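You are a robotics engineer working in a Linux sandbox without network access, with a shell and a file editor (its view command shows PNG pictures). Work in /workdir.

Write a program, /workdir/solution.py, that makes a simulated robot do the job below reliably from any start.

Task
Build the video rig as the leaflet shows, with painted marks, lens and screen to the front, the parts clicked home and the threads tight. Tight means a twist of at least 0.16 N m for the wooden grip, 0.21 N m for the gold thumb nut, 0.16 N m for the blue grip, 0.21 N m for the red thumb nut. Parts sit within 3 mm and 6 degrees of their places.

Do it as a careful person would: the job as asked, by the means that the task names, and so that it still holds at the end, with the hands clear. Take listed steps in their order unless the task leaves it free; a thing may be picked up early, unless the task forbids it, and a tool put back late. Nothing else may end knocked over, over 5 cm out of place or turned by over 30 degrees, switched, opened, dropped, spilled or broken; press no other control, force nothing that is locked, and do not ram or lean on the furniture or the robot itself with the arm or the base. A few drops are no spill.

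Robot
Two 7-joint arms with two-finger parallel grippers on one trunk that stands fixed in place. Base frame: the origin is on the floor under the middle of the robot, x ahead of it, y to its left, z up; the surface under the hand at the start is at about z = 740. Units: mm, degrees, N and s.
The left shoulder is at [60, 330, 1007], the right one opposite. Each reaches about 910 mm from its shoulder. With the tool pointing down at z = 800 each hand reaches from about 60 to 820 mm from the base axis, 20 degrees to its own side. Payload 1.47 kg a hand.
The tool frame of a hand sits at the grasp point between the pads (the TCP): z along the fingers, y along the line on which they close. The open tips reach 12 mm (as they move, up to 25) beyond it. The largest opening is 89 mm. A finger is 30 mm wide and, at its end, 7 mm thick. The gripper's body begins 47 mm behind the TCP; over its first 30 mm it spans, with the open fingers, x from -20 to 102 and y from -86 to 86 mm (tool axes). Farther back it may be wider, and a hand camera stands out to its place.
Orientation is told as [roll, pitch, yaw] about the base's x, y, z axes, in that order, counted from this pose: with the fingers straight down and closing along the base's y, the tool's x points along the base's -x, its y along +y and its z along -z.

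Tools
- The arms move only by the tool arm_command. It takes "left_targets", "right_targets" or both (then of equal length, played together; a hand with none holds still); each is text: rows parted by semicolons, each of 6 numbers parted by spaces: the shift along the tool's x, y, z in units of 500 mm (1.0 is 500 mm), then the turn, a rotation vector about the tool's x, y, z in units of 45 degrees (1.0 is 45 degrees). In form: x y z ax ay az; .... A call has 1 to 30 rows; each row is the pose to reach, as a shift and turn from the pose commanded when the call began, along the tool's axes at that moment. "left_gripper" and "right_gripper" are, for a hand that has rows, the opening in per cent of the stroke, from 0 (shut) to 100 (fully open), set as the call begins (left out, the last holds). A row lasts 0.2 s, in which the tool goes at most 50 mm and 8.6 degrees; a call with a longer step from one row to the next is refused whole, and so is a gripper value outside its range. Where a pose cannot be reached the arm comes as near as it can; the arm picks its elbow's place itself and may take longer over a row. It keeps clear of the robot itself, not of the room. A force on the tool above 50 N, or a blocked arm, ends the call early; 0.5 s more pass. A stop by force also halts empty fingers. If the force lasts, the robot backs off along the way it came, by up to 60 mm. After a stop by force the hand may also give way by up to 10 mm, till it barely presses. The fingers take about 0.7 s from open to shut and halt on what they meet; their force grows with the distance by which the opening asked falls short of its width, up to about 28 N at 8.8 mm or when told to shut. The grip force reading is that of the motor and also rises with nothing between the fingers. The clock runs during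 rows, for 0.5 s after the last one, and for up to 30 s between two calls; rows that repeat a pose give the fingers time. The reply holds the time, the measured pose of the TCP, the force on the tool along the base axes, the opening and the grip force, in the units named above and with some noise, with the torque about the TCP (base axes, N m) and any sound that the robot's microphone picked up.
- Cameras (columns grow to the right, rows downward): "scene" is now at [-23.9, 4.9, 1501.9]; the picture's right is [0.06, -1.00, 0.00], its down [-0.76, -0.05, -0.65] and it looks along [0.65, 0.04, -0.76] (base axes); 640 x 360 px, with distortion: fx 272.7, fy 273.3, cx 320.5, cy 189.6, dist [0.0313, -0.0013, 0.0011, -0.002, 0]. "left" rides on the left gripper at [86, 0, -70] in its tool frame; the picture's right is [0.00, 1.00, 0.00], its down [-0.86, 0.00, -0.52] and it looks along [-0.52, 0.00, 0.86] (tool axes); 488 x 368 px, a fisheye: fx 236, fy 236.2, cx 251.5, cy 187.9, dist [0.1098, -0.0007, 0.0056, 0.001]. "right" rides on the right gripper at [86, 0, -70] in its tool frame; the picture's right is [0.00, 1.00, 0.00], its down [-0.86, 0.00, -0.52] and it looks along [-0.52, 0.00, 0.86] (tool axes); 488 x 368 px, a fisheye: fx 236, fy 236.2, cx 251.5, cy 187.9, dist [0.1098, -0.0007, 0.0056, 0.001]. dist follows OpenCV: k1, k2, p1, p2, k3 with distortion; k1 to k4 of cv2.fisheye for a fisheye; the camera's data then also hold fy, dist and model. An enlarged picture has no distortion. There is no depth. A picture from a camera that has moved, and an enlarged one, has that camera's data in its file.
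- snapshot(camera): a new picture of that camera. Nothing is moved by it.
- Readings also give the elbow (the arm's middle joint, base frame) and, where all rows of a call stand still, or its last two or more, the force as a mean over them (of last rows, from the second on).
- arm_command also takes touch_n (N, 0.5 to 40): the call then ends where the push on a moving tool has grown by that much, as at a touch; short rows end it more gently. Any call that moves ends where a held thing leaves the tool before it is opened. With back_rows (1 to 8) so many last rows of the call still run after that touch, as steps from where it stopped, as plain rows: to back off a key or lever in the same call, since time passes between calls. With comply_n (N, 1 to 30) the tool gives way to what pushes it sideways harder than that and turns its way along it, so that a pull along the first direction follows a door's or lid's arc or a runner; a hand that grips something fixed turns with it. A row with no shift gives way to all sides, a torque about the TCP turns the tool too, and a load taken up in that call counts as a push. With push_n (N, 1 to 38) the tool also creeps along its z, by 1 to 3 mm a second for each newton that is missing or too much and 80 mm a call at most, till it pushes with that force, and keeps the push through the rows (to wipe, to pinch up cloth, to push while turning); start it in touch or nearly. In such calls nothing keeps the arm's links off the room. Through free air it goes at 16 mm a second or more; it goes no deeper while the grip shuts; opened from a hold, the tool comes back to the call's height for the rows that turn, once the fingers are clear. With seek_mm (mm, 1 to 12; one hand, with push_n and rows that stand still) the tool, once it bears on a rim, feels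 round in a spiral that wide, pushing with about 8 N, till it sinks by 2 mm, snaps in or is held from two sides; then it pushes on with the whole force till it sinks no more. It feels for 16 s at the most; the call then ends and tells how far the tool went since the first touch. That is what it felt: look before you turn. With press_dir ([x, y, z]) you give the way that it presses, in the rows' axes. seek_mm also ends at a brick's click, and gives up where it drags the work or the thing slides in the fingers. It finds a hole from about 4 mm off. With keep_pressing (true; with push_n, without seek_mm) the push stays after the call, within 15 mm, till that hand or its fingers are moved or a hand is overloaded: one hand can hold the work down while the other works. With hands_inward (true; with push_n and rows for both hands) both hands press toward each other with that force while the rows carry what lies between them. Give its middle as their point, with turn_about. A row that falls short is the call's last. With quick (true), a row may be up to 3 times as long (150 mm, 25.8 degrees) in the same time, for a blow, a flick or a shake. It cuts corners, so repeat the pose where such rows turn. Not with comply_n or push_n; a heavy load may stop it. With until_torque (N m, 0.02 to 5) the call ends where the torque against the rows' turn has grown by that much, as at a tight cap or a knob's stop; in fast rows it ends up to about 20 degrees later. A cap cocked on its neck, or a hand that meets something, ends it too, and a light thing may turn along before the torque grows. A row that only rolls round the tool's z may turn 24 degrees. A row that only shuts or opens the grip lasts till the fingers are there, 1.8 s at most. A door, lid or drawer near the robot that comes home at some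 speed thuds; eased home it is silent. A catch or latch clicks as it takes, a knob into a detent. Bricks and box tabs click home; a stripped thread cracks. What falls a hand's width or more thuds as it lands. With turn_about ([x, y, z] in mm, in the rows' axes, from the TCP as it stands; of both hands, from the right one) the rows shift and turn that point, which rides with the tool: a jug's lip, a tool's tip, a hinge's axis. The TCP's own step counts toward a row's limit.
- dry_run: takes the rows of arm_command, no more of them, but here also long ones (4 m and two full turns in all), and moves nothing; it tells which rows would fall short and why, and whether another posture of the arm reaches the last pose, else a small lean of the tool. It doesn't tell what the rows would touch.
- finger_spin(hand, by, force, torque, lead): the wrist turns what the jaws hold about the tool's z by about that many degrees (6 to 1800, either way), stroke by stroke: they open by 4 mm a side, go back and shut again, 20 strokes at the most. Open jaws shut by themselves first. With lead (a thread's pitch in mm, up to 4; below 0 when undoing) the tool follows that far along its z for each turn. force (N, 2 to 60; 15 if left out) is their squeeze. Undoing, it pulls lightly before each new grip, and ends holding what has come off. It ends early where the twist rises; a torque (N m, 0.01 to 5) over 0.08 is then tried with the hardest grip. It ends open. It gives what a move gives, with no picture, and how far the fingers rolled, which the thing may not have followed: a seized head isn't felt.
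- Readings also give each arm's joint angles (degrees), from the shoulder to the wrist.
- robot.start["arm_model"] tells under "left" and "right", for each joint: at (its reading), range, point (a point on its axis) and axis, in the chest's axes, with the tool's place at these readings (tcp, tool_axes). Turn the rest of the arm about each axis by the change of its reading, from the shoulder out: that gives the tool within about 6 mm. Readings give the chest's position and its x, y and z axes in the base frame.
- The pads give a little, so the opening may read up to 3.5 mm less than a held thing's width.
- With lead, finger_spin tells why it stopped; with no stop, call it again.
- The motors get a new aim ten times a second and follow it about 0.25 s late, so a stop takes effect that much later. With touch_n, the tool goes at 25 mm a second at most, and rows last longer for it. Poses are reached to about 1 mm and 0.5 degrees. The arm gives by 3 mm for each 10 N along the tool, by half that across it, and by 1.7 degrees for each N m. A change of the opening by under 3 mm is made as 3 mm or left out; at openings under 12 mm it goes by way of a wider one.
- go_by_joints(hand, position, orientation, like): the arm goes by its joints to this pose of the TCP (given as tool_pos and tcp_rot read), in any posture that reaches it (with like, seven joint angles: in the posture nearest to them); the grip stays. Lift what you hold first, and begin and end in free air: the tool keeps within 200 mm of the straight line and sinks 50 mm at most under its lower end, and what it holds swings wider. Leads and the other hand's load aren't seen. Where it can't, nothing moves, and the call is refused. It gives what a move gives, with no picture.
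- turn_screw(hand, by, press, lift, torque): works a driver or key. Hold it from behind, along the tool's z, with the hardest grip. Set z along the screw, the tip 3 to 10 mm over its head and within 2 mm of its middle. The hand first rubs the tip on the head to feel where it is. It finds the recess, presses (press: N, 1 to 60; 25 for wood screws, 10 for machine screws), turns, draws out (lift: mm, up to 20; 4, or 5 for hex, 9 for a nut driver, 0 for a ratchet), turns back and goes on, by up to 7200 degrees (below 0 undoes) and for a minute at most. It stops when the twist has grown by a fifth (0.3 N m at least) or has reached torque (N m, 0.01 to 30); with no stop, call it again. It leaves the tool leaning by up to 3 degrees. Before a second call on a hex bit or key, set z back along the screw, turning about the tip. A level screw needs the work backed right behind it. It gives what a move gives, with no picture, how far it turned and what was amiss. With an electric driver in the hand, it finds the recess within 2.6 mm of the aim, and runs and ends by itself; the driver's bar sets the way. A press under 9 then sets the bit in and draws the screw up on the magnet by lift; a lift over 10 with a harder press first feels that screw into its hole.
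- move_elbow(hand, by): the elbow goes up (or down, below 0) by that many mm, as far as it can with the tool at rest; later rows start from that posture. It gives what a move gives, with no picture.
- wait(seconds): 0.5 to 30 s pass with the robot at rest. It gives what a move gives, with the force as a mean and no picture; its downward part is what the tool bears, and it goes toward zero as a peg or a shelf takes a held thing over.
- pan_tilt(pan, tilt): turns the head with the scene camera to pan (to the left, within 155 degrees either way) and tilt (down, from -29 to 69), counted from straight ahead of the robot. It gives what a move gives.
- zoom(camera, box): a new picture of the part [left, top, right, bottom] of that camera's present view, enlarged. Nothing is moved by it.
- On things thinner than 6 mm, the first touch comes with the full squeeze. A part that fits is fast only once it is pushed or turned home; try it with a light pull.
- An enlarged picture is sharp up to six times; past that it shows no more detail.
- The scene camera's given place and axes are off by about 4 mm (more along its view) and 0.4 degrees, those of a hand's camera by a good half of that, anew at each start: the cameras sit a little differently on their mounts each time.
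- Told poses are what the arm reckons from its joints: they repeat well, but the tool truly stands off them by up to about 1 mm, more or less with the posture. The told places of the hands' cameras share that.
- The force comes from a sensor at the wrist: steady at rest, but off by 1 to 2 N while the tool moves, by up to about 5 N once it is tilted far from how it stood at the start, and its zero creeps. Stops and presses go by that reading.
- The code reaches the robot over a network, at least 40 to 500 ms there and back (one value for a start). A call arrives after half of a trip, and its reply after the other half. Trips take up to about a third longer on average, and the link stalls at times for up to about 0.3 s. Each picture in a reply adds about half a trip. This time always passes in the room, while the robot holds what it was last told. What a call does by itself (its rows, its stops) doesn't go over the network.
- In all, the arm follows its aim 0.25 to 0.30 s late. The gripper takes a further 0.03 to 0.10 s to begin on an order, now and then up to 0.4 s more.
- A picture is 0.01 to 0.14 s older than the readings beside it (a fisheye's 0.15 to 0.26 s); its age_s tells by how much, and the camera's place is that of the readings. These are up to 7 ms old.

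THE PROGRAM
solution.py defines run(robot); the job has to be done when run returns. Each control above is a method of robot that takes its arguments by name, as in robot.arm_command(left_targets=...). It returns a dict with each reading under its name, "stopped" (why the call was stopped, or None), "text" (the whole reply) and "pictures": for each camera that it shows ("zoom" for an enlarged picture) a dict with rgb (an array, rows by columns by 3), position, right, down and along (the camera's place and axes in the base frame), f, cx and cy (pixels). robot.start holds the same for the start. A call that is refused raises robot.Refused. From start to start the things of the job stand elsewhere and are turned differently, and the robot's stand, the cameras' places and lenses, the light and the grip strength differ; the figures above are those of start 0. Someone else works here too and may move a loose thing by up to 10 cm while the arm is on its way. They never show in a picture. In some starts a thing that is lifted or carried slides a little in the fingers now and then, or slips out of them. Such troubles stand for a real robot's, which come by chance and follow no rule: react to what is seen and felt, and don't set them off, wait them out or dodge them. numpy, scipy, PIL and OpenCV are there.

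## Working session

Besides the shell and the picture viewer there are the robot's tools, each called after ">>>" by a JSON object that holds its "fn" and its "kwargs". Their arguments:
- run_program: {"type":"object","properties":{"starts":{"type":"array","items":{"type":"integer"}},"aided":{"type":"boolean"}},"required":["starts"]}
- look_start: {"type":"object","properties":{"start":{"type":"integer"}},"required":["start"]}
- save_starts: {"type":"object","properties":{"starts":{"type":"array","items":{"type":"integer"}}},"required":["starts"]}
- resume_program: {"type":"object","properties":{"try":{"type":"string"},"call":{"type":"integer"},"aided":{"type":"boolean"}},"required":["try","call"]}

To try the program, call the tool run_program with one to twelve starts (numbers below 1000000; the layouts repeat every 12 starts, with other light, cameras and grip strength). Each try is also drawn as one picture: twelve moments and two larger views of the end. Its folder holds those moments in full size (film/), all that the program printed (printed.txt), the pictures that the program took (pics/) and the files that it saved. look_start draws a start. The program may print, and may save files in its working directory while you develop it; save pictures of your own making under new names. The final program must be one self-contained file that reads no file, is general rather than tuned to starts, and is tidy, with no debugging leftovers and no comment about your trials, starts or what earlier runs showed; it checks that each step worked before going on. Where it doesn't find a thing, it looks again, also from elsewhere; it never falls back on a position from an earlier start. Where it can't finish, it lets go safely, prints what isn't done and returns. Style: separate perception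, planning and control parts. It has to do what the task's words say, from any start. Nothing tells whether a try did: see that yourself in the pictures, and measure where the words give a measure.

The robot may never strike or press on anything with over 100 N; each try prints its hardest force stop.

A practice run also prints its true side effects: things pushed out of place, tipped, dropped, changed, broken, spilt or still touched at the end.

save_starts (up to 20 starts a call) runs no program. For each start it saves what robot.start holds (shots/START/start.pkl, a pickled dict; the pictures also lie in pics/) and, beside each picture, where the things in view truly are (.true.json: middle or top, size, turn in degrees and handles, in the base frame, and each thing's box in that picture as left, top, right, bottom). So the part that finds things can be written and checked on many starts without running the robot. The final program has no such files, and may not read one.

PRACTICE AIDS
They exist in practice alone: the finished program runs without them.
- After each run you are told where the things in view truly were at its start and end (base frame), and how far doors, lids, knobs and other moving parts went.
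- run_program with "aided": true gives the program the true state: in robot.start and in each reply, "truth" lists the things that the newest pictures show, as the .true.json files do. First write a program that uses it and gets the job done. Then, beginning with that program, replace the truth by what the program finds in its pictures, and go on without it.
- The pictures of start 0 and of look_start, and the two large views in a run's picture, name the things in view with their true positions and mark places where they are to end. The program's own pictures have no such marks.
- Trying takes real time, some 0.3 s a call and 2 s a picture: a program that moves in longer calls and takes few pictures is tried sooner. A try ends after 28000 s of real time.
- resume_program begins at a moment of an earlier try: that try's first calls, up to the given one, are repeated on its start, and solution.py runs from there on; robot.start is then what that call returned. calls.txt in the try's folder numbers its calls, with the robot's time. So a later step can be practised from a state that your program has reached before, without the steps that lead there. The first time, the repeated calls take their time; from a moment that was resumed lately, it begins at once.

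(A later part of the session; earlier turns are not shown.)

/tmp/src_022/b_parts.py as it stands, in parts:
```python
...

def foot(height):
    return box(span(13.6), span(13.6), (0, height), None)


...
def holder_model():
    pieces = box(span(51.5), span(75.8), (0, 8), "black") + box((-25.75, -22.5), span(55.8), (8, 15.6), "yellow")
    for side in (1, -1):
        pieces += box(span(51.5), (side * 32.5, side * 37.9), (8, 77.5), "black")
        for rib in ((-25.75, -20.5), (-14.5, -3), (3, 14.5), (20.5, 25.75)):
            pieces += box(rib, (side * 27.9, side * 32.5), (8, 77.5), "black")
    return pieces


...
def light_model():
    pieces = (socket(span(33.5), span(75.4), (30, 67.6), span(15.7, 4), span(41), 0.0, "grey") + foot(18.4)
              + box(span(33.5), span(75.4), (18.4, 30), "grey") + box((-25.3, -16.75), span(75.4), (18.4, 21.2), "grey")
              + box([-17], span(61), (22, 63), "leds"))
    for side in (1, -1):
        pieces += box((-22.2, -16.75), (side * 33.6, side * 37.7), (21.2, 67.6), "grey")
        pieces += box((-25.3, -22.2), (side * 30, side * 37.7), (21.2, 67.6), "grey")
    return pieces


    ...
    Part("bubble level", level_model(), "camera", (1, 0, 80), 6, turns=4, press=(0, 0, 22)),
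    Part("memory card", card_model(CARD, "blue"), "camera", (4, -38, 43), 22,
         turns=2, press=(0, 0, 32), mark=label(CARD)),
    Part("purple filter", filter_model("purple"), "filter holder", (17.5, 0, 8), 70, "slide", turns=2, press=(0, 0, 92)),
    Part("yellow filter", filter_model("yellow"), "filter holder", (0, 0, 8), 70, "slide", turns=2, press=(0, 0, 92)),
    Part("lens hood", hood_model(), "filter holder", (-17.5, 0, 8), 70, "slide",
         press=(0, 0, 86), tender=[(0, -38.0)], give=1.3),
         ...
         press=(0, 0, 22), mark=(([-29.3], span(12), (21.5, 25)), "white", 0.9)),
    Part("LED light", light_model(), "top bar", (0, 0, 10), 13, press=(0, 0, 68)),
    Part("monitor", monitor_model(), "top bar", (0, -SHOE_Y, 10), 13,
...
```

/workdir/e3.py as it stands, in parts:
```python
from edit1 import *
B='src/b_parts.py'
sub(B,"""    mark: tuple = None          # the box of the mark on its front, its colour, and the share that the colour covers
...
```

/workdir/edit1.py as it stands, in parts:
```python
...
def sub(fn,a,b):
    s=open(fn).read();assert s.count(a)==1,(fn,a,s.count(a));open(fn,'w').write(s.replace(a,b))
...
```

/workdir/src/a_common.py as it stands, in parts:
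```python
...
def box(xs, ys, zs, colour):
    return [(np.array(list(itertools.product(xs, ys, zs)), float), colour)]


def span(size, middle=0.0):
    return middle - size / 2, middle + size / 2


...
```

```bash
cd /workdir && cat src/h_job.py
```

```text
# ======================================================================================================
# The job
# ======================================================================================================

TABLE_LEVEL = 740.0
BUILD_X = 592.0             # the base plate is drawn this near, so that both arms reach the top of the rig
TORQUE_MARGIN = 1.5         # threads are tightened this much beyond what they need


class RigMoved(Trouble):
    """The pictures do not show the rig where it was."""


class Survey:
    """Looks the table over with all three cameras."""

    def __init__(self, arms, eyes):
        self.arms, self.eyes = arms, eyes

    def overview(self, region):
        """Views of a region from the head and from above; the hands begin and end parked."""
        pictures = self.eyes.tiles("scene", region, (TABLE_LEVEL, TABLE_LEVEL + 110), 3, 2)
        for hand in HANDS:
            middle = np.mean(region[1]) + SIDE[hand] * np.ptp(region[1]) / 4
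            for x, tilt in ((520, 10), (640, 30)):
                R = rot(-tilt * Y) @ rot(180 * Z) @ DOWN
                self.arms.go_by_joints(hand, pose((x, middle, 1180) - R @ HAND_CAMERA[:3, 3], R))
                pictures += [self.eyes.picture(hand, np.array([left, 30]), np.array([left + 186, 216])) for left in (70, 247)]
            self.arms.go_by_joints(hand, parked(hand))
        return pictures

    def plate_views(self, plate, ground):
        """Close pictures of the base plate from many sides, by both hands."""
        target, pictures = apply(plate.pose, 12 * Z), []
        for hand in HANDS:
            tools = viewpoints(hand, target, 300, Obstacles(ground, [plate.skin]))
            for tool in sorted(varied(tools[(tools[:, 2, 3] > 935) & (tools[:, 0, 3] < 700)], 4), key=lambda T: posture(hand, T)[1]):
                above = shifted(tool, (-30, 0, 70))
                self.arms.go_by_joints(hand, above)
                self.arms.follow(hand, np.array([*line(above, tool), tool]))
                pictures.append(self.eyes.close_up(hand, target, 135))
                self.arms.move(hand, above)
            self.arms.go_by_joints(hand, parked(hand))
        return pictures

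    def first_look(self):
        """Finds the ground, the base plate and the parts, and on the way how the cameras sit."""
        for hand in HANDS:
            self.arms.go_by_joints(hand, parked(hand))
        self.eyes.face_table()
        pictures = self.overview(((330, 900), (-560, 600)))
        ground = find_ground([Evidence(picture) for picture in pictures], TABLE_LEVEL)
        views = [Evidence(picture, ground) for picture in pictures]
        sighting = find_upright(PLATE, views, ground, [], ((450, 800), (-300, 300)))
        if sighting is None:
            raise Trouble("the base plate is not in view")
        close = [self.eyes.close_up("scene", sighting.thing.middle, 110)] + self.plate_views(sighting.thing, ground)
        pairs = [(picture, plate_in(picture, ground, sighting.thing)) for picture in close]
        pairs = [pair for pair in pairs if pair[1] is not None]
        if len(pairs) < 5:
            raise Trouble("the base plate is not seen well enough")
        where, self.eyes.mounts = calibrate(pairs, TABLE_LEVEL)
        for picture in pictures:
            picture.pose = picture.told @ self.eyes.mounts[picture.camera]
        plate = Thing(PLATE, where)
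        ground = find_ground([Evidence(picture) for picture in pictures], where[2, 3] - MAT_THICKNESS)
        scene = Scene(ground, {PLATE: plate}, {}, [], np.zeros((0, 3)), pose((min(BUILD_X, where[0, 3]), *where[1:3, 3])))
        views = [Evidence(picture, ground, [plate]) for picture in pictures]
        leaflet = find_upright(LEAFLET, views, ground, [plate], ((700, 1000), (-300, 300)))
        if leaflet:
            scene.fixtures.append(leaflet.thing)
            for view in views:
                view.claim(leaflet.thing)
        sides = ground.mat(110)[:, 1]
        found = find_all(KIT, views, ground, scene.things(), ((320, 920), (sides.min(), sides.max())))
        scene.loose = {thing.part: thing for thing in found}
        scene.clutter = find_clutter(views, ground, scene.things(), ((260, 1000), (-800, 800)))
        return scene


class Builder:
    """Puts the parts in, one after the other, checking each step."""

    def __init__(self, arms, eyes, scene):
        self.arms, self.eyes, self.scene = arms, eyes, scene
        self.hands = Hands(arms, scene)
        self.home = scene.rig[PLATE].pose
        self.marks = {}             # how sure it is, for each part, which way its mark faces
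        self.fast = set()           # the parts that have clicked home or been screwed tight
        self.pull_out = set()       # the parts that sit badly and have to be put in anew
        self.shunned = []           # grasps that failed, as hand and tool pose

    # ---- Looking

    def pictures(self, hand, place, radius):
        return [self.eyes.close_up(camera, place, radius) for camera in (hand, "scene")]

    def views(self, pictures, part):
        """The evidence of these pictures about a part."""
        views = [Evidence(picture, self.scene.ground, self.scene.things(part, PLATE)) for picture in pictures]
        for view in views:
            view.count_as_ground(self.scene.rig[PLATE])
        return views

    def note(self, thing, views):
        """Takes down where a loose part lies and which way it faces."""
        scene, part = self.scene, thing.part
        if part in scene.loose:
            poses = thing.pose @ part.twins
            turns = gap(poses[:, None] @ part.spins, scene.loose[part].pose)[1].min(1)
            thing.pose = poses[turns.argmin()]
            if turns.min() > 40:
                self.marks.pop(part, None)
        T, certainty = facing(thing, views, scene.things(part))
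        if certainty >= self.marks.get(part, MARK_UNKNOWN):
            thing.pose, self.marks[part] = T, certainty
        scene.loose[part] = thing
        scene.lost.pop(part, None)
        return thing

    def make_sure(self, thing, pictures):
        """Checks a loose part's pose with fresh pictures and takes it down; None if it is not there."""
        scene, part = self.scene, thing.part
        fresh, earlier = self.views(pictures, part), self.views(thing.pictures, part)
        seen = recheck(thing, fresh, earlier, scene.floor(thing.skin[:, 2].min() + 6), scene.things(part))
        return seen and self.note(seen, [view for view in fresh + earlier if view.picture in seen.pictures])

    def look_again(self, hand, part):
        """Looks at a loose part from where the hand is; it may have been moved."""
        thing = self.scene.loose[part]
        return self.make_sure(thing, self.pictures(hand, thing.middle, part.shape.radius + 28)) or self.search(part)

    def look_round(self, place, radius, count):
        """Pictures of a place from the head and from several sides."""
        hand = min(HANDS, key=lambda h: np.linalg.norm(place - shoulder(h)) - 60 * (not self.hands.is_parked(h)))
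        pictures = []
        for tool in varied(viewpoints(hand, place, 130 + 1.3 * radius, self.scene.obstacles()), count):
            with suppress(Trouble):
                self.hands.travel(hand, tool, STROKE)
                pictures.append(self.eyes.close_up(hand, place, radius))
        self.hands.park(hand)
        return pictures + [self.eyes.close_up("scene", place, radius)]

    def search(self, part):
        """Finds a part that is not where it was: first at its seat, then round its last place, then on the whole table."""
        scene = self.scene
        if part in scene.loose:
            scene.lost[part] = scene.loose.pop(part)
        lost, found = scene.lost.get(part), None
        if lost and PARTS[part.parent] in scene.rig and misfit(lost, scene.seat(part))[0] < 12:
            views = self.views(self.look_round(lost.middle, part.shape.radius + 40, 2), part)
            guess = fit_at_seat(lost, scene.seat(part), views, scene.things())
            if guess:
                return self.note(guess.things[0], views)
        self.marks.pop(part, None)
        if lost:
            place = np.r_[lost.middle[:2], scene.ground.level + 20]
            found = self.find_among(self.look_round(place, 130 + part.shape.radius / 2, 3), part, around(place, 150))
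        if not found:
            region = (240, 1020), (-780, 780)
            for hand in HANDS:
                self.hands.park(hand)
            found = self.find_among(Survey(self.arms, self.eyes).overview(region), part, region)
        if not found:
            raise Trouble("it is nowhere to be seen")
        return found

    def find_among(self, pictures, part, region):
        """Looks for a part in these pictures, on the ground and on the rig, and makes sure of it from nearby."""
        scene = self.scene
        views = self.views(pictures, part)
        sightings = [find(part, views, scene.floor(level), scene.things(), region) for level in (0, np.inf)]
        for sighting in sorted(filter(None, sightings), key=lambda s: -s.merit):
            thing = sighting.thing
            thing.pictures = tuple(view.picture for view in showing(thing, views))
            seen = self.make_sure(thing, self.look_round(thing.middle, part.shape.radius + 28, 2))
            if seen:
                return seen
        return None

    def make_out_mark(self, part):
        """Looks at a part from the sides where its mark may be; tells whether it is then known which way it faces."""
        scene, thing = self.scene, self.scene.loose[part]
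        if len(part.twins) == 1:
            return True
        for T in (thing.pose @ np.array(part.twins)[:, None] @ part.spins).reshape(-1, 4, 4):
            if self.marks.get(part) != MARK_SEEN and gap(pose(thing.middle), pose(scene.loose[part].middle))[0] < 10:
                view = plan_view(apply(T, part.mark_place), T[:3, :3] @ part.mark_normal, scene, part)
                if view:
                    self.hands.travel(*view, STROKE)
                    self.look_again(view[0], part)
        return self.marks.get(part, MARK_UNKNOWN) > MARK_UNKNOWN

    def look_in_hand(self, place, radius, *cameras):
        """Sees how the held part lies in the hand; returns the guess of it and the views."""
        grip, scene = self.hands.grip, self.scene
        tool = self.arms.tool(grip.hand)
        views = [Evidence(self.eyes.close_up(camera, place, radius)) for camera in (grip.hand, "scene", *cameras)]
        guess = fit_in_hand(self.hands.held(), tool, views, scene.things())
        if guess.support > 0.4:
            grip.load.pose = inv(tool) @ guess.pose
        return guess, views

    def find_rig(self, pictures, others=()):
        """Brings the rig's place up to date."""
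        scene = self.scene
        if not fit_rig(scene, pictures, [*scene.loose.values(), *others]):
            raise RigMoved("the rig is not where it was")

    def search_rig(self):
        """Looks for the rig with the head and from several sides."""
        scene, plate = self.scene, self.scene.rig[PLATE]
        for hand in HANDS:
            self.hands.park(hand)
        pictures = self.eyes.tiles("scene", around(plate.middle, 260), (plate.middle[2], plate.middle[2] + 200), 2, 1)
        views = [Evidence(picture, scene.ground, scene.fixtures) for picture in pictures]
        sighting = find_upright(whole_rig(scene), views, scene.ground, [], around(plate.middle, 120))
        if sighting and sighting.quality > 0.5:
            scene.move_rig(sighting.thing.pose)
        fit_rig(scene, self.look_round(plate.middle + 40 * Z, 170, 2), scene.loose.values())

    # ---- Moving loose parts

    def pick_up(self, part, aside=False):
        """Takes a part as its next transfer demands, after a fresh look; returns that transfer."""
        scene, hands = self.scene, self.hands
        if part not in scene.loose:
            self.search(part)
        for _ in range(5):
            transfer = plan_transfer(scene.loose[part], scene, self.shunned, aside)
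            hand, grasp = transfer.hand, transfer.grasp
            try:
                hands.travel(hand, backed(transfer.source @ grasp.pose, STANDOFF), grasp.width + transfer.spread)
                stand = self.arms.tool(hand)
                sources = self.look_again(hand, part).pose @ part.spins
                source = sources[gap(sources, transfer.source)[1].argmin()]
                tool = source @ grasp.pose
                if (np.less(gap(tool, transfer.source @ grasp.pose), (9, 10)).all() and gap(stand, self.arms.tool(hand))[0] < 1
                        and np.isfinite(table_cost(scene.obstacles(part), hand, tool, grasp, transfer.spread - 2))):
                    hands.take(hand, Thing(part, source), grasp)
                    return transfer
            except Slipped:
                raise
            except Trouble:
                self.shunned.append((hand, transfer.source @ grasp.pose))
                raise
        raise Trouble("it does not lie as it seemed to")

    def put_down(self, target=None):
        """Puts the held part down in this pose, or else wherever that is easiest."""
        hands, scene, grip = self.hands, self.scene, self.hands.grip
        for _ in range(3):
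            if target is None or not fits_there(grip, target, scene):
                target = easiest_rest(grip, hands.held(), scene)
            above = shifted(target, LIFT * Z)
            hands.travel(grip.hand, above @ inv(grip.load.pose))
            self.look_in_hand(hands.held().middle, grip.load.part.shape.radius + 15)
            if np.less(gap(hands.held().pose, above), (9, 8)).all() and fits_there(grip, target, scene):
                break
        hands.set_down(target)

    def hand_over(self, transfer):
        """Passes the held part to the other hand, which is to make this transfer."""
        hands, giver, grasp = self.hands, self.hands.grip, transfer.grasp
        radius = giver.load.part.shape.radius + 25
        hands.travel(giver.hand, transfer.source @ inv(giver.load.pose))
        self.look_in_hand(hands.held().middle, radius)
        hands.reach(transfer.hand, backed(hands.held().pose @ grasp.pose, STANDOFF), grasp.width + transfer.spread)
        guess, _ = self.look_in_hand(hands.held().middle, radius, transfer.hand)
        if guess.support < 0.4 or hands_apart(np.eye(4), giver.grasp.width, giver.load.pose @ grasp.pose, grasp.width) < 0:
            raise Trouble("the other hand cannot take it as it lies")
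        hands.take_over(transfer.hand, grasp)

    def persist(self, step, tries):
        """Repeats a step till it tells that it is done, clearing up after each trouble."""
        trouble = Trouble("it took too many moves")
        for _ in range(tries):
            try:
                if step():
                    return
            except Trouble as latest:
                trouble = latest
                self.recover(trouble)
< truncated lines 286-293 >
...            if hands.grip:
                    idle = OTHER[hands.grip.hand]
                    if not hands.is_parked(idle):
                        hands.withdraw(idle, STANDOFF)
                    self.get_rid()
                for hand in HANDS:
                    if scene.obstacles().room(hand, self.arms.tool(hand), self.arms.opening(hand)) < 12:
                        hands.withdraw(hand)
                break
        with suppress(Trouble):
            if isinstance(trouble, RigMoved):
                self.search_rig()
            for part in list(scene.lost) if isinstance(trouble, Slipped) else ():
                self.search(part)

    def get_rid(self):
        """Puts down what is held; if it is caught in the rig, it is left there."""
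        hands, part = self.hands, self.hands.grip.load.part
        parent = self.scene.rig.get(PARTS[part.parent])
        beside, height, _ = misfit(hands.held(), self.scene.seat(part)) if parent else (np.inf, 0, 0)
        if hands.lift(max(part.entry + 20 - height, 10) if beside < 15 else 15):
            self.put_down()
        else:
            hands.let_go()

    def move_aside(self, part, depth=0):
        """Puts a part down somewhere free; tells whether that is done, or only room was made for it."""
        try:
            transfer = self.pick_up(part, aside=True)
        except Blocked:
            return self.make_room(part, depth)
        self.put_down(transfer.target)
        return True

    def make_room(self, part, depth=0):
        """Moves away a neighbour that keeps the fingers from a part, or else draws the part into the open."""
        scene = self.scene
        for other in neighbours(scene.loose[part], scene) if depth < 2 else ():
            with suppress(Blocked):
                self.move_aside(other.part, depth + 1)
                return False
        if depth > 0:
            raise Blocked("no grasp is free")
        hand, tool, shift = plan_drag(scene.loose[part], scene)
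        self.hands.travel(hand, backed(tool, 40), 0)
        self.hands.drag(hand, tool, shift)
        scene.loose[part] = Thing(part, shifted(scene.loose[part].pose, shift))
        self.look_again(hand, part)
        return False

    def clear_away(self, bar_too, *but):
        """Moves the parts that lie where the rig will need the room."""
        for part in list(self.scene.loose):
            if part not in {*but, *self.fast} and in_the_way(self.scene.loose[part].skin, self.scene, bar_too).any():
                self.persist(partial(self.move_aside, part), 8)

    # ---- Moving the base plate

    def draw_plate_near(self):
        """Takes the base plate by its front frame and slides it to the site."""
        arms, hands, scene = self.arms, self.hands, self.scene
        plate, width = scene.rig[PLATE], 60.4
        if np.less(gap(plate.pose, scene.site), (10, 3)).all():
            return True
        hand = "left" if plate.pose[1, 3] > 0 else "right"
        grasp = upright_tool((FRONT_X, 0, 12 + fingertip(width + 10)), 90 * SIDE[hand])
        hands.travel(hand, backed(plate.pose @ grasp, STANDOFF), width + 10)
        self.find_rig(self.pictures(hand, plate.middle, 130))
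        arms.move(hand, backed(plate.pose @ grasp, 7), 20)
        arms.move(hand, backed(plate.pose @ grasp, -4), 1.2, touch_n=3)
        arms.move(hand, backed(arms.tool(hand), fingertip(width) - fingertip(width + 10) + 1.6))
        arms.stay(hand, 1, width - 10)
        if abs(arms.opening(hand) - width) < 4:
            held = inv(arms.tool(hand)) @ plate.pose
            arms.move(hand, scene.site @ inv(held), 6, touch_n=25)
            scene.move_rig(arms.tool(hand) @ held)
        arms.stay(hand, 1, width + 10)
        hands.withdraw(hand, STANDOFF)
        self.find_rig(self.pictures(hand, plate.middle, 130))
        return np.less(gap(plate.pose, scene.site), (10, 3)).all()

    def push_plate_back(self):
        """Slides the rig back to where the base plate lay; tells whether it is there."""
        hands, plate = self.hands, self.scene.rig[PLATE]
        if np.less(gap(plate.pose, self.home), (2.5, 1.2)).all():
            return True
        for hand in HANDS:
            hands.park(hand)
        for hand in HANDS:
            hands.go(hand, shifted(plate.pose @ pushing_pose(hand), -16 * plate.pose[:3, 0]), 0)
        for goal in (self.home @ pose(-6 * X), self.home):
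            self.find_rig([self.eyes.close_up(camera, plate.middle, 150) for camera in ("scene",) + HANDS])
            hands.push_plate(goal)
        for hand in HANDS:
            hands.withdraw(hand, STANDOFF)
        self.find_rig([self.eyes.close_up(camera, plate.middle, 150) for camera in ("scene",) + HANDS])
        return np.less(gap(plate.pose, self.home), (25, 10)).all()

    # ---- Building

    def aim(self):
        """From above its seat: lines the held part up by eye; returns the seat."""
        hands, scene, grip = self.hands, self.scene, self.hands.grip
        part = grip.load.part
        parent, hover = PARTS[part.parent], pose((part.entry + HOVER) * Z)
        for _ in range(4):
            mouth = apply(scene.seat(part), (part.entry + 0.35 * part.shape.high[2]) * Z)
            guess, views = self.look_in_hand(mouth, part.shape.radius + 32)
            pictures = [view.picture for view in views]
            T, certainty = facing(guess.things[0], views, scene.things())
            if part.turns == 1 and certainty >= self.marks.get(part, MARK_UNKNOWN) - 1 and certainty and gap(T, guess.pose)[1] > 90:
                self.marks.pop(part, None)
                raise Trouble("its mark does not face the front")
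            if guess.support < 0.4 or part.joint == "thread" and not on_tool_axis(grip):
                raise Trouble("it is not in the hand as it should be")
            self.find_rig(pictures, guess.things)
            seats = fit_pair(guess, scene.rig[parent], pictures, scene.things(parent)) @ part.spins
            seat = seats[gap(seats, guess.pose)[1].argmin()]
            grip.load.pose = inv(self.arms.tool(grip.hand)) @ guess.pose
            off, turn = gap(guess.pose, seat @ hover)
            if off < 2.5 and turn < 2:
                return seat
            tool = seat @ hover @ inv(grip.load.pose)
            if turn > 25 or not reaches(grip.hand, tool, 2, 160) or scene.obstacles().room(grip.hand, tool, grip.grasp.width) < 1:
                break
            self.arms.follow(grip.hand, np.array([*line(self.arms.tool(grip.hand), tool, 10), tool]))
            hands.check_grip()
        raise Trouble("it cannot be lined up in this grasp")

    def put_in(self, target):
        """Puts the held part into its seat and lets go; tells whether it is built in."""
        hands, scene, grip = self.hands, self.scene, self.hands.grip
        part, hand, clicks = grip.load.part, grip.hand, self.arms.clicks
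        above = shifted(target, np.outer(part.entry + HOVER + np.array([10, 17, 24]), Z)) @ inv(grip.load.pose)
        hands.travel(hand, above[np.sum(reaches(hand, above[1:], 4))])
        for offsets in SEARCHES:
            seat = self.aim()
            rise = letting_go(scene.obstacles(), hand, seat @ inv(grip.load.pose), grip.grasp.width, part, -0.3)[1]
            if rise is None:
                raise Trouble("the fingers have no room at the seat")
            if hands.insert(seat, rise, offsets):
                break
        else:
            raise Trouble("it does not go in")
        if part.joint == "thread":
            fast = hands.screw_on(TORQUE_MARGIN * part.tight)
        else:
            fast = self.arms.clicks > clicks
            hands.let_go()
        if fast:
            self.fast.add(part)
        hands.withdraw(hand)
        return self.secure(part, hand)

    def look_at_seat(self, hand, part):
        """Sees how a part sits that was left at its seat; returns that seat."""
        scene, thing = self.scene, self.scene.loose[part]
        place, radius = apply(scene.seat(part), (part.entry + part.shape.high[2]) / 2 * Z), part.shape.radius + 30
        pictures = self.pictures(hand, place, radius) if hand else self.look_round(place, radius, 2)
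        self.find_rig(pictures)
        guess = fit_at_seat(thing, scene.seat(part), self.views(pictures, part), scene.things(part))
        if guess is None and hand:
            return self.look_at_seat(None, part)
        if guess is None:
            self.fast.discard(part)
            scene.lost[part] = scene.loose.pop(part)
            raise Trouble("it is not in its seat")
        parent = PARTS[part.parent]
        seat = fit_pair(guess, scene.rig[parent], pictures, scene.things(part, parent))
        scene.loose[part] = guess.things[0]
        return seat

    def sits_well(self, part, seat):
        return np.less(misfit(self.scene.loose[part], seat), (3, 3, 5.5) if part in self.fast else (2.5, 2.2, 4.5)).all()

    def secure(self, part, hand=None):
        """Checks a part that is in its seat, and drives it home if need be; tells whether it is built in."""
        scene, felt_home = self.scene, False
        for attempt in range(3):
            seat = self.look_at_seat(hand, part)
            if hand and not self.sits_well(part, seat) and (part in self.fast or not in_mouth(scene.loose[part], seat)):
                seat = self.look_at_seat(None, part)
            well, inside = self.sits_well(part, seat), in_mouth(scene.loose[part], seat)
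            if (well or inside and felt_home) and (part in self.fast or part.joint == "slide"):
                scene.rig[part] = Thing(part, scene.seat(part))
                del scene.loose[part]
                return True
            if attempt == 2 or not inside:
                break
            if part.joint == "thread":
                hand = self.tighten(part)
            else:
                hand, height = self.press(part, seat, hand)
                felt_home = abs(height) < 2
        self.fast.discard(part)
        self.pull_out.add(part)
        return False

    def press(self, part, seat, hand):
        """Presses a part home with shut fingertips; returns the hand that did it, and how far above its seat it felt the part."""
        scene, thing, clicks = self.scene, self.scene.loose[part], self.arms.clicks
        hand, tool = plan_press(Thing(part, seat), scene.obstacles(part), [hand, OTHER[hand]] if hand else list(HANDS))
        self.hands.travel(hand, shifted(tool, (max(misfit(thing, seat)[1], 0) + 9) * Z), 0)
        height = self.hands.press_home(hand, tool, (7, 15, 23, 30, 36) if part.joint == "click" else (7,))
        if self.arms.clicks > clicks:
            self.fast.add(part)
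        return hand, height

    def tighten(self, part):
        """Takes a part that stands on its thread and screws it tight; returns the hand that did it."""
        transfer = Regrasps(self.scene.loose[part], self.scene).search(0)
        if transfer is None:
            raise Trouble("no grasp is free")
        hand, grasp = transfer.hand, transfer.grasp
        self.hands.travel(hand, backed(transfer.source @ grasp.pose, STANDOFF), grasp.width + transfer.spread)
        self.hands.grasp(hand, Thing(part, transfer.source), grasp)
        if self.hands.screw_on(TORQUE_MARGIN * part.tight):
            self.fast.add(part)
        self.hands.withdraw(hand)
        return hand

    def advance(self, part):
        """Takes a part one transfer further; tells whether it is built in."""
        scene = self.scene
        if part not in scene.loose:
            self.search(part)
        seated = in_mouth(scene.loose[part], scene.seat(part))
        if seated and part not in self.pull_out:
            return self.secure(part)
        self.pull_out.discard(part)
        try:
            transfer = self.pick_up(part, aside=not self.make_out_mark(part))
        except Blocked:
            return self.make_room(part)
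        except Caught:
            if seated and part.joint == "click":
                self.fast.add(part)
            raise
        try:
            if transfer.onward:
                self.hand_over(transfer.onward)
                transfer = transfer.onward
            return self.put_in(transfer.target) if transfer.final else self.put_down(transfer.target)
        except Trouble as trouble:
            if not isinstance(trouble, Slipped):
                self.shunned.append((transfer.hand, transfer.target @ transfer.grasp.pose))
            raise

    def build_in(self, part):
        if part is BAR:
            self.clear_away(True, part)
        self.shunned.clear()
        self.persist(partial(self.advance, part), 24)

    def audit(self):
        """Looks the rig over from three sides; parts that are no longer in it are taken for lost."""
        scene = self.scene
        pictures = self.look_round(apply(scene.rig[PLATE].pose, (20, 0, 110)), 210, 2)
        self.find_rig(pictures)
        views = [Evidence(picture) for picture in pictures]
        for part in KIT[::-1]:
            alike, area = colour_areas(scene.rig[part], views, scene.things(part))
            if alike < 0.25 * area - 20 and all(PARTS[other.parent] is not part for other in KIT if other in scene.rig):
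                scene.lost[part] = scene.rig.pop(part)
                self.fast.discard(part)

    def build(self):
        """Builds in, in the leaflet's order, whatever is not in the rig."""
        self.clear_away(False)
        self.persist(self.draw_plate_near, 4)
        for _ in range(2):
            for part in KIT:
                if part not in self.scene.rig:
                    self.build_in(part)
            with suppress(Trouble):
                self.audit()
            if len(self.scene.rig) > len(KIT):
                break

    def finish(self):
        """Empties the hands, slides the rig back and takes the hands away; tells whether the rig is back."""
        with suppress(Trouble):
            self.recover(None)
            if self.hands.grip:
                self.hands.let_go()
        try:
            self.persist(self.push_plate_back, 3)
            return True
        except Trouble:
            return False
        finally:
            for hand in HANDS:
                with suppress(Trouble):
                    self.hands.park(hand)


def survey(arms, eyes):
    for _ in range(2):
        with suppress(Trouble):
            return Survey(arms, eyes).first_look()
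    return None


def run(robot):
    arms = Arms(robot)
    eyes = Eyes(arms)
    scene = survey(arms, eyes)
    if scene is None:
        print("Nothing is built: the base plate was not found.")
        return
    builder = Builder(arms, eyes, scene)
    try:
        builder.build()
    except Trouble as trouble:
        print(f"Gave up: {trouble}.")
    if not builder.finish():
        print("Not done: the base plate is not back in its place.")
    missing = [part.name for part in KIT if part not in scene.rig]
    print(f"Not done: {', '.join(missing)}." if missing else "The rig is built.")
```

```bash
cd /workdir && for s in 16 17 18 19; do grep -B1 -E "INSPECT (yellow|purple|lens|diffuser|top bar)" runs/022_start$s/log.txt | grep -v '^--' | paste - - | sed -E 's/.*held-seat//' | cut -c1-120; done | sort -k9,10; sed -n 284,296p src/h_job.py
```

```text
 (-1.4 0.4 0.2) (0.8 2.0 -0.2)	905  INSPECT diffuser fast False (1.4 0.2 2.1)
 (-1.6 -0.7 1.1) (-0.4 1.4 0.3)	989  INSPECT diffuser fast False (1.8 1.1 1.5)
 (0.8 0.4 -0.1) (-0.0 -0.2 -0.1)	926  INSPECT diffuser fast False (0.9 -0.1 0.2)
 (-0.2 0.7 -0.2) (-0.1 -0.8 -0.4)	500  INSPECT lens hood fast False (0.7 -0.2 0.9)
 (-0.9 -0.3 0.4) (0.0 -0.7 0.2)	469  INSPECT lens hood fast False (0.9 0.4 0.7)
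 (-1.0 -0.5 -0.1) (-0.1 -0.3 -0.1)	675  INSPECT lens hood fast False (1.1 -0.1 0.4)
 (-1.4 -0.0 -0.5) (-0.2 -0.8 -0.1)	500  INSPECT lens hood fast False (1.4 -0.5 0.9)
 (-0.3 0.6 -0.1) (0.3 0.0 -0.6)	398  INSPECT purple filter fast False (0.7 -0.1 0.6)
 (-0.5 0.3 -0.1) (-0.0 0.2 -0.1)	446  INSPECT purple filter fast False (0.6 -0.1 0.2)
 (-0.5 0.5 -0.2) (0.0 0.0 -0.1)	425  INSPECT purple filter fast False (0.7 -0.2 0.1)
 (-0.6 0.5 -0.1) (0.1 0.3 0.0)	434  INSPECT purple filter fast False (0.8 -0.1 0.3)
 (-0.1 -0.5 0.1) (-0.1 2.5 -0.1)	683  INSPECT top bar fast False (0.5 0.1 2.5)
 (-0.4 0.5 0.1) (-0.1 2.0 -0.1)	644  INSPECT top bar fast False (0.6 0.1 2.0)
 (-0.5 0.8 0.9) (0.2 0.8 -0.2)	667  INSPECT top bar fast False (1.0 0.9 0.9)
 (-0.9 0.4 0.7) (-0.1 0.3 -0.3)	459  INSPECT yellow filter fast False (1.0 0.7 0.5)
 (-1.3 0.1 0.2) (0.1 0.3 -0.3)	454  INSPECT yellow filter fast False (1.3 0.2 0.4)
 (-1.4 0.5 0.5) (0.2 0.4 -0.1)	423  INSPECT yellow filter fast False (1.5 0.5 0.5)
 (-1.4 0.5 0.7) (0.2 0.3 -0.2)	472  INSPECT yellow filter fast False (1.5 0.7 0.4)
                trouble = latest
                self.recover(trouble)
        raise trouble

    def recover(self, trouble):
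        """Gets the hands free and empty, and finds what has gone astray."""
        hands, scene = self.hands, self.scene
        for _ in range(3):
            with suppress(Trouble):
                if hands.grip:
                    idle = OTHER[hands.grip.hand]
                    if not hands.is_parked(idle):
                        hands.withdraw(idle, STANDOFF)
```

```bash
cd /workdir && cat src/g_control.py
```

```text
# ======================================================================================================
# Control
# ======================================================================================================

class Slipped(Trouble):
    """The hand has lost what it held."""


class OutOfReach(Trouble):
    """The arm cannot follow a path in its present posture."""


class Caught(Trouble):
    """A part does not come along when it is lifted."""


class Arms:
    """The robot's readings and its moves."""

    def __init__(self, robot):
        self.robot, self.readings = robot, robot.start
        self.clicks, self.pressing = 0, 0.0

    def call(self, name, **arguments):
        """Runs a control of the robot, and returns why it stopped early, if it did."""
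        try:
            reply = getattr(self.robot, name)(**arguments)
        except self.robot.Refused as refusal:
            raise Trouble(str(refusal)) from refusal
        self.readings = {**self.readings, **reply}
        self.clicks += bool(re.search(r"heard:.*(snap|click)", reply["text"]))
        return reply["stopped"]

    def tool(self, hand):
        turn = Rotation.from_euler("xyz", self.readings[f"{hand}_tcp_rot"], degrees=True).as_matrix()
        return pose(self.readings[f"{hand}_tool_pos"], turn @ DOWN)

    def opening(self, hand):
        return float(np.clip(self.readings[f"{hand}_gripper_width"], 0, STROKE))

    def bodies(self, camera):
        """The convex bodies of the robot that may stand in this camera's way."""
        found, cube = [], corners(np.array([[(-55.0,) * 3, (55.0,) * 3]]))[0]
        for hand in HANDS:
            tool, boxes = self.tool(hand), hand_boxes(self.opening(hand))
            if hand == camera:
                boxes = finger_boxes(self.opening(hand))
                boxes[:, 0, 2] = np.maximum(boxes[:, 0, 2], -85)
            elif camera == "scene":
                joints = [shoulder(hand), self.readings[f"{hand}_elbow"], posture(hand, tool)[2], apply(tool, -250 * Z)]
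                found += [np.vstack([a + cube, b + cube]) for a, b in zip(joints, joints[1:])]
            elif gap(tool, self.tool(camera))[0] > 250:
                continue
            found += list(apply(tool, np.vstack([corners(boxes), corners(boxes) * [1, -1, 1]])))
        return found

    @staticmethod
    def rows(steps):
        """The text of the rows; steps holds, by hand, the poses to pass in the frame of the tool as it stands."""
        tables = {hand: np.c_[poses[:, :3, 3] / 500, rotvec(poses[:, :3, :3]) / 45] for hand, poses in steps.items()}
        return {f"{hand}_targets": ";".join(" ".join(f"{value:.6f}" for value in row) for row in table)
                for hand, table in tables.items()}

    def command(self, steps, opening=None, **options):
        if opening is not None:
            options.update({f"{hand}_gripper": float(np.clip(100 * opening / STROKE, 0, 100)) for hand in steps})
        return self.call("arm_command", **self.rows(steps), **options)

    def follow(self, hand, poses, opening=None, rehearse=False, **options):
        """Passes through the poses; returns why it stopped early, if it did."""
        start = self.tool(hand)
        while len(poses):
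            steps = inv(start) @ poses[:30]
            steps = steps[np.maximum.accumulate(gap(steps, np.eye(4))[1]) < 168]
            if rehearse:
                misses = re.findall(r"short by ([\d.]+) mm and ([\d.]+)", self.robot.dry_run(**self.rows({hand: steps}))["text"])
                if np.greater(np.array(misses, float).reshape(-1, 2), (6, 2.5)).any():
                    raise OutOfReach("the arm cannot go that way")
            stopped = self.command({hand: steps}, opening, **options)
            if stopped:
                return stopped
            start, poses, opening = poses[len(steps) - 1], poses[len(steps):], None
        return None

    def move(self, hand, T, step=30.0, **options):
        return self.follow(hand, line(self.tool(hand), T, step), **options)

    def stay(self, hand, rows=2, opening=None, **options):
        return self.command({hand: np.tile(np.eye(4), (rows, 1, 1))}, opening, **options)

    def push(self, hand, force, rows=6):
        """Presses straight down with this force, giving way to the sides."""
        self.pressing = force
        self.stay(hand, rows, push_n=force, comply_n=1, press_dir=(-self.tool(hand)[2, :3]).tolist())

    def press(self, hand, forces, floor):
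        """Presses harder and harder, till there is a click or the tool has sunk to this level."""
        clicks = self.clicks
        for force in forces:
            if self.clicks == clicks and self.tool(hand)[2, 3] > floor:
                self.push(hand, force, 8)

    def ease_off(self, hand):
        """Takes the push away in steps; the bent arm would skid if it straightened at once."""
        while self.pressing > 1:
            self.push(hand, 0.42 * self.pressing if self.pressing > 4.5 else 1)

    def go_by_joints(self, hand, T):
        """Takes up a pose in free air with the elbow up and the wrist unwound."""
        away = T[:3, 3] - shoulder(hand)
        like = [-SIDE[hand] * np.degrees(np.arctan2(away[1], away[0])), 10, 0, 100, 0, 70, SIDE[hand] * posture(hand, T)[1]]
        turn = Rotation.from_matrix(T[:3, :3] @ DOWN).as_euler("xyz", degrees=True)
        self.call("go_by_joints", hand=hand, position=T[:3, 3].tolist(), orientation=turn.tolist(), like=np.array(like).tolist())


class Eyes:
    """Takes enlarged pictures of places in the room."""

    def __init__(self, arms):
        self.arms = arms
        self.lenses = dict(arms.robot.start["pictures"])
        self.mounts = {camera: np.eye(4) for camera in ("scene",) + HANDS}

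    def face_table(self):
        self.arms.call("pan_tilt", pan=0, tilt=50)
        self.lenses["scene"] = self.arms.robot.snapshot(camera="scene")["pictures"]["scene"]

    def bounds(self, camera, points):
        """The corners of the box that points take up in a camera's plain picture."""
        lens = self.lenses[camera]
        if camera == "scene":
            local = (points - lens["position"]) @ np.c_[lens["right"], lens["down"], lens["along"]]
            flat = local[:, :2] / local[:, 2:]
        else:
            local = apply(inv(self.arms.tool(camera) @ HAND_CAMERA), points)
            flat = unit(local[:, :2]) * np.radians(np.minimum(angle(local, Z), 42))[:, None]
        pixels = flat * (1 + lens["dist"][0] * np.sum(flat ** 2, 1, keepdims=True)) * lens["f"] + [lens["cx"], lens["cy"]]
        return pixels.min(0), pixels.max(0)

    def picture(self, camera, low, high):
        size = np.array(self.lenses[camera]["rgb"].shape[1::-1])
        half = np.clip((high - low) / 2, size / 12 if camera == "scene" else 50, size / 2)
        middle = np.clip((low + high) / 2, half, size - half)
        shot = self.arms.robot.zoom(camera=camera, box=np.r_[middle - half, middle + half].round().astype(int).tolist())
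        return Picture(shot["pictures"]["zoom"], camera, self.mounts[camera], self.arms.bodies(camera))

    def close_up(self, camera, place, radius):
        return self.picture(camera, *self.bounds(camera, place + radius * sphere(40)))

    def tiles(self, camera, region, levels, columns, rows):
        """Pictures that together cover a region of the table."""
        low, high = self.bounds(camera, np.array(list(itertools.product(*region, levels)), float))
        low, high = np.maximum(low, 0), np.minimum(high, self.lenses[camera]["rgb"].shape[1::-1])
        size = (high - low) / [columns, rows]
        return [self.picture(camera, low + size * cell - 2, low + size * cell + size + 2)
                for cell in itertools.product(range(columns), range(rows))]


def parked(hand):
    return upright_tool((300, 620 * SIDE[hand], 1060), 180 + 50 * SIDE[hand])


@dataclass
class Grip:
    """A part in a hand; its pose is in the tool's frame."""
    hand: str
    load: Thing
    grasp: np.record


class Hands:
    """Moves the hands about the scene, one at a time, and takes and leaves things."""

    def __init__(self, arms, scene):
        self.arms, self.scene = arms, scene
        self.grip = None

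    def held(self):
        return Thing(self.grip.load.part, self.arms.tool(self.grip.hand) @ self.grip.load.pose)

    def check_grip(self):
        """Raises Slipped if the fingers have closed on nothing; the part is then lost."""
        if self.grip and self.arms.opening(self.grip.hand) < max(self.grip.grasp.width - 6, 0.3 * self.grip.grasp.width):
            self.scene.lost[self.grip.load.part] = self.held()
            self.grip = None
            raise Slipped("it slipped out of the fingers")

    def is_parked(self, hand):
        return gap(self.arms.tool(hand), parked(hand))[0] < 20

    def park(self, hand):
        if not self.is_parked(hand):
            try:
                self.go(hand, parked(hand))
            except OutOfReach:
                self.unwind(hand)

    def unwind(self, hand):
        """Parks the hand by way of its joints, high above everything, which gives the arm its plain posture back."""
        if not self.is_parked(hand):
            self.arms.move(hand, raised(hand, self.arms.tool(hand), 1120), 40)
        self.arms.go_by_joints(hand, parked(hand))
        self.check_grip()

    def go(self, hand, T, opening=None):
        """Goes to a pose over the things that are in the way."""
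        arms = self.arms
        load = self.grip.load if self.grip and self.grip.hand == hand else None
        other = [apply(arms.tool(OTHER[hand]), hand_points(round(arms.opening(OTHER[hand]))))]
        obstacles = self.scene.obstacles(extra=other + ([self.held().skin] if self.grip and not load else []))
        path = route(hand, arms.tool(hand), T, obstacles, max(arms.opening(hand), opening or 0), load)
        stopped = arms.follow(hand, np.array([*path, T]), opening, rehearse=True)
        self.check_grip()
        if stopped:
            raise Trouble(f"the hand was stopped: {stopped}")
        if np.greater(gap(arms.tool(hand), T), (12, 5)).any():
            raise OutOfReach("the hand did not get there")

    def reach(self, hand, T, opening=None):
        """The same, if need be in another posture."""
        try:
            self.go(hand, T, opening)
        except OutOfReach:
            self.unwind(hand)
            self.go(hand, T, opening)

    def travel(self, hand, T, opening=None):
        """The same once the other hand is out of the way."""
        self.park(OTHER[hand])
        self.reach(hand, T, opening)

    def withdraw(self, hand, by=45.0):
        """Draws the hand back along its fingers."""
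        self.arms.move(hand, raised(hand, backed(self.arms.tool(hand), by), 0), 15)

    def reach_in(self, hand, tool, grasp):
        """From in front of a part: brings the open fingers round it."""
        arms = self.arms
        arms.move(hand, backed(tool, STANDOFF - 22))
        arms.move(hand, backed(tool, 6 if grasp.skim else 1), 5, touch_n=4)
        if grasp.skim and gap(arms.tool(hand), tool)[0] < 8:
            advance = fingertip(grasp.width) - fingertip(arms.opening(hand))
            arms.move(hand, backed(tool, -advance - 4), 1, touch_n=2)
            if advance > 1:
                arms.move(hand, backed(arms.tool(hand), advance - 0.4))
        if gap(arms.tool(hand), tool)[0] > 4.5:
            raise Trouble("the fingers met something on their way in")
        if gap(arms.tool(hand), tool)[0] > 0.9 and not grasp.skim:
            arms.move(hand, tool)

    def pinch(self, hand, thing, grasp):
        """From in front of a thing: reaches in and shuts the fingers on it; returns the grip."""
        arms = self.arms
        self.reach_in(hand, thing.pose @ grasp.pose, grasp)
        arms.stay(hand, 1, grasp.width - 10)
        if not -4.5 < arms.opening(hand) - grasp.width < 2.5 or arms.opening(hand) < 0.3 * grasp.width:
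            arms.stay(hand, 1, arms.opening(hand) + 14)
            raise Trouble("the fingers did not find it as thick as it is")
        local = inv(arms.tool(hand)) @ thing.pose
        squared = turned(local, aligning(local[:3, :3] @ grasp.pose[:3, 1], Y), apply(local, grasp.centre))
        return Grip(hand, Thing(thing.part, shifted(squared, -apply(squared, grasp.centre)[1] * Y)), grasp)

    def grasp(self, hand, thing, grasp):
        self.grip = self.pinch(hand, thing, grasp)
        del self.scene.loose[thing.part]

    def take(self, hand, thing, grasp):
        self.grasp(hand, thing, grasp)
        if not self.lift(LIFT):
            self.arms.move(hand, thing.pose @ grasp.pose, 4, touch_n=6)
            self.let_go()
            raise Caught("it is caught on something")

    def take_over(self, hand, grasp):
        """From in front of the held part: takes it from the other hand, which then leaves."""
        giver, self.grip = self.grip, self.pinch(hand, self.held(), grasp)
        self.arms.stay(giver.hand, 1, giver.grasp.width + 11)
        self.withdraw(giver.hand, STANDOFF)
        self.park(giver.hand)

    def lift(self, by):
        """Raises the held part; tells whether it came along freely."""
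        arms, hand = self.arms, self.grip.hand
        arms.ease_off(hand)
        stopped = arms.move(hand, raised(hand, shifted(arms.tool(hand), by * Z), 0), 7, touch_n=5 + 2 * self.grip.load.part.bulk[1])
        self.check_grip()
        return not stopped

    def let_go(self, spread=None):
        """Opens the fingers and takes down where the part was left."""
        thing, (hand, width) = self.held(), (self.grip.hand, self.grip.grasp.width)
        self.arms.stay(hand, 1, width + (spread or release_spread(width)))
        self.scene.loose[thing.part], self.grip = thing, None
        return thing

    def set_down(self, T):
        """From above: lowers the held part onto the ground in this pose, lets go and withdraws."""
        arms, hand = self.arms, self.grip.hand
        tool = T @ inv(self.grip.load.pose)
        arms.move(hand, shifted(tool, 4 * Z), 6, touch_n=4) or arms.move(hand, shifted(tool, -5 * Z), 1.2, touch_n=2.5)
        self.check_grip()
        thing = self.let_go(11.0)
        thing.pose = come_to_rest(thing, self.scene.ground)
        self.withdraw(hand, STANDOFF)

    def height(self, seat):
        return self.held().pose[2, 3] - seat[2, 3]

    def engage(self, seat, deepest, offsets):
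        """From above its seat: lowers the held part into the mouth, trying beside it if it lands on the rim; tells if it is in."""
        arms, hand, part = self.arms, self.grip.hand, self.grip.load.part
        tool, clicks = seat @ inv(self.grip.load.pose), arms.clicks
        inside = part.entry - (2 if part.entry - part.travel < SHALLOW else 4)
        for offset in offsets:
            aim = shifted(tool, seat[:3, :2] @ offset)
            arms.move(hand, shifted(aim, (part.entry + 4) * Z), 8)
            arms.move(hand, shifted(aim, max(part.entry - 7, deepest) * Z), 1.5, touch_n=3)
            arms.press(hand, (4, 9, 15) if part.entry < SHALLOW else (4,), tool[2, 3] + inside - 1)
            self.check_grip()
            if arms.clicks > clicks or self.height(seat) < inside or not self.lift(4):
                return True
        self.lift(HOVER - 4)
        return False

    def lower(self, seat, deepest):
        """Slides the held part down its seat to this height; where it binds, it is pushed and gives way to the sides."""
        arms, hand, part = self.arms, self.grip.hand, self.grip.load.part
        for _ in range(4):
            if self.height(seat) > deepest + 1.5:
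                arms.ease_off(hand)
                if arms.move(hand, shifted(arms.tool(hand), (deepest - self.height(seat)) * Z), 3, touch_n=4):
                    arms.push(hand, 5)
                    if self.height(seat) < deepest + (CATCH if part.joint == "click" else 7):
                        break

    def insert(self, seat, rise, offsets):
        """Puts the held part in, down to this height over its seat or till it clicks; tells whether it went in."""
        arms, hand, part = self.arms, self.grip.hand, self.grip.load.part
        deepest, clicks = max(rise, part.travel), arms.clicks
        if not self.engage(seat, deepest, offsets):
            return False
        if part.entry >= SHALLOW and arms.clicks == clicks:
            self.lower(seat, deepest)
        if rise == 0 and arms.clicks == clicks:
            centred = part.joint == "click" and np.linalg.norm(self.grip.grasp.centre[:2] - part.press[:2]) < 12
            forces = [force for force in ((5, 10, 15, 20, 25) if centred else (4,)) if force > arms.pressing]
            arms.press(hand, forces, arms.tool(hand)[2, 3] - self.height(seat) - 2.5)
        arms.ease_off(hand)
        self.check_grip()
        if part.joint == "slide" and self.height(seat) > rise + 0.4 * part.entry:
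            raise Trouble("it jams on its way in")
        return True

    def press_home(self, hand, tool, forces):
        """From above: presses with shut fingertips, harder and harder; returns how far above this pose they stopped."""
        arms = self.arms
        arms.move(hand, shifted(tool, -2 * Z), 1.5, touch_n=3)
        arms.press(hand, forces, tool[2, 3] - 5)
        arms.ease_off(hand)
        height = arms.tool(hand)[2, 3] - tool[2, 3]
        arms.move(hand, raised(hand, shifted(arms.tool(hand), 45 * Z), 0), 12)
        return height

    def drag(self, hand, tool, shift):
        """From in front of this pose: puts shut fingertips on a part and slides it along the ground."""
        arms = self.arms
        arms.move(hand, backed(tool, 8), 8, touch_n=3) or arms.move(hand, shifted(tool, -4 * Z), 1.5, touch_n=2)
        arms.push(hand, 4, 4)
        arms.move(hand, shifted(arms.tool(hand), shift), 3.5, push_n=4, press_dir=(-arms.tool(hand)[2, :3]).tolist())
        arms.ease_off(hand)
        self.withdraw(hand, STANDOFF)

    def screw_on(self, torque):
        """Starts the held part on its thread under a light push, then spins it till it is tight."""
        arms, hand = self.arms, self.grip.hand
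        arms.push(hand, 6)
        arms.command({hand: pose(R=rot(np.outer(np.arange(1, 13) * 13.5, Z)))}, push_n=6, comply_n=1)
        arms.ease_off(hand)
        for _ in range(4):
            if arms.call("finger_spin", hand=hand, by=900, force=20, torque=torque, lead=THREAD_PITCH):
                break
        tight = "torque asked for" in arms.readings["text"]
        self.let_go(8.0)
        return tight

    def push_plate(self, goal):
        """From in front of its edge: slides the base plate to this pose with both hands."""
        arms, plate = self.arms, self.scene.rig[PLATE].pose
        for hand in HANDS:
            arms.move(hand, shifted(plate @ pushing_pose(hand), 4 * plate[:3, 0]), 2, touch_n=2)
        stations = line(plate, goal, 6, 1) @ inv(plate)
        for chunk in np.array_split(stations, len(stations) // 31 + 1):
            tools = {hand: arms.tool(hand) for hand in HANDS}
            motions = chunk @ plate @ inv(self.scene.rig[PLATE].pose)
            arms.command({hand: inv(tool) @ motions @ tool for hand, tool in tools.items()}, touch_n=35)
            middle = np.mean([arms.tool(hand)[:3, 3] - tool[:3, 3] for hand, tool in tools.items()], 0)
            self.scene.move_rig(shifted(pose(self.scene.rig[PLATE].pose[:3, 3], (chunk[-1] @ plate)[:3, :3]), middle))
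        arms.command({hand: inv(arms.tool(hand)) @ shifted(arms.tool(hand), -12 * goal[:3, 0])[None] for hand in HANDS})


def ring(radius, count):
    turns = np.arange(count) * 2 * np.pi / count
    return list(radius * np.c_[np.cos(turns), np.sin(turns)])


SHALLOW = 9.0               # in joints less deep than this, the catch begins right at the mouth
CATCH = 22.0                # in deeper ones it may begin this far above the seat
THREAD_PITCH = 1.27
SEARCHES = [np.zeros(2)] + ring(1.0, 4), [np.zeros(2)] + ring(1.9, 6)
```

```bash
cd /workdir && cat > /tmp/e.py <<'E'
from edit1 import *
f='src/b_parts.py'
sub(f,'''def foot(height):
    return box(span(13.6), span(13.6), (0, height), None)''','''def foot(height, x=0.0):
    return box(span(13.6, x), span(13.6), (0, height), None)''')
sub(f,'0.0, "grey") + foot(18.4)','0.0, "grey") + foot(18.4, -2.7)')
sub(f,'light_model(), "top bar", (0, 0, 10), 13, press=(0, 0, 68))','light_model(), "top bar", (2.7, 0, 9.5), 13.5, press=(0, 0, 68))')
sub(f,'(4, -38, 43), 22,','(4, -38, 44.7), 20.3,')
sub(f,'((-25.75, -20.5), (-14.5, -3), (3, 14.5), (20.5, 25.75))','((-25.75, -21.2), (-15.2, -3.7), (2.3, 13.8), (19.8, 25.75))')
sub(f,'(17.5, 0, 8), 70','(17, 0, 8), 70')
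sub(f,'"filter holder", (0, 0, 8), 70','"filter holder", (-0.8, 0, 8), 70')
sub(f,'(-17.5, 0, 8), 70','(-18.2, 0, 8), 70')
E
PYTHONPATH=. python3 /tmp/e.py && python3 build.py && cat > dev.cfg <<'E'
keep=1
drop=dict.fromkeys(range(20),0.4)
most=1
seed=1
E
cp stub.py solution.py; cat edit1.py; cat lg.sh; grep -n "def socket" -A14 src/a_common.py; df -h /workdir | tail -1; du -sh runs
```

```text
3199 lines
import re
def sub(fn,a,b):
    s=open(fn).read();assert s.count(a)==1,(fn,a,s.count(a));open(fn,'w').write(s.replace(a,b))
def cut(fn,a,z,b):
    s=open(fn).read();i=s.index(a);j=s.index(z,i) if z else len(s);open(fn,'w').write(s[:i]+b+s[j:])
#!/bin/bash
# lg.sh RUN : the story of a run, without moves
grep -E "PLAN|TROUBLE|=====|FAILED|INSPECT|DRY|REFUSED|HOME|inserted|pressed|NONE|Error" runs/$1/log.txt | cut -c1-${2:-130} | uniq -f1 -c | sed 's/^ *1 //;s/^ *//'
131:def socket(xs, ys, zs, hole_x, hole_y, chamfer, colour):
132-    """Four walls round a rectangular hole with a chamfered mouth."""
133-    walls = []
134-    corners = [(0, 0), (0, 1), (1, 1), (1, 0)]
135-    for pair in zip(corners, corners[1:] + corners[:1]):
136-        points = []
137-        for i, j in pair:
138-            wide = hole_x[i] + chamfer * (2 * i - 1), hole_y[j] + chamfer * (2 * j - 1)
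139-            points += [(xs[i], ys[j], zs[0]), (xs[i], ys[j], zs[1]), (*wide, zs[1]),
140-                       (hole_x[i], hole_y[j], zs[1] - chamfer), (hole_x[i], hole_y[j], zs[0])]
141-        walls.append((np.array(points, float), colour))
142-    return walls
143-
144-
145-class Shape:
/dev/vda        252G  7.5G   74G  10% /
5.8G	runs
```

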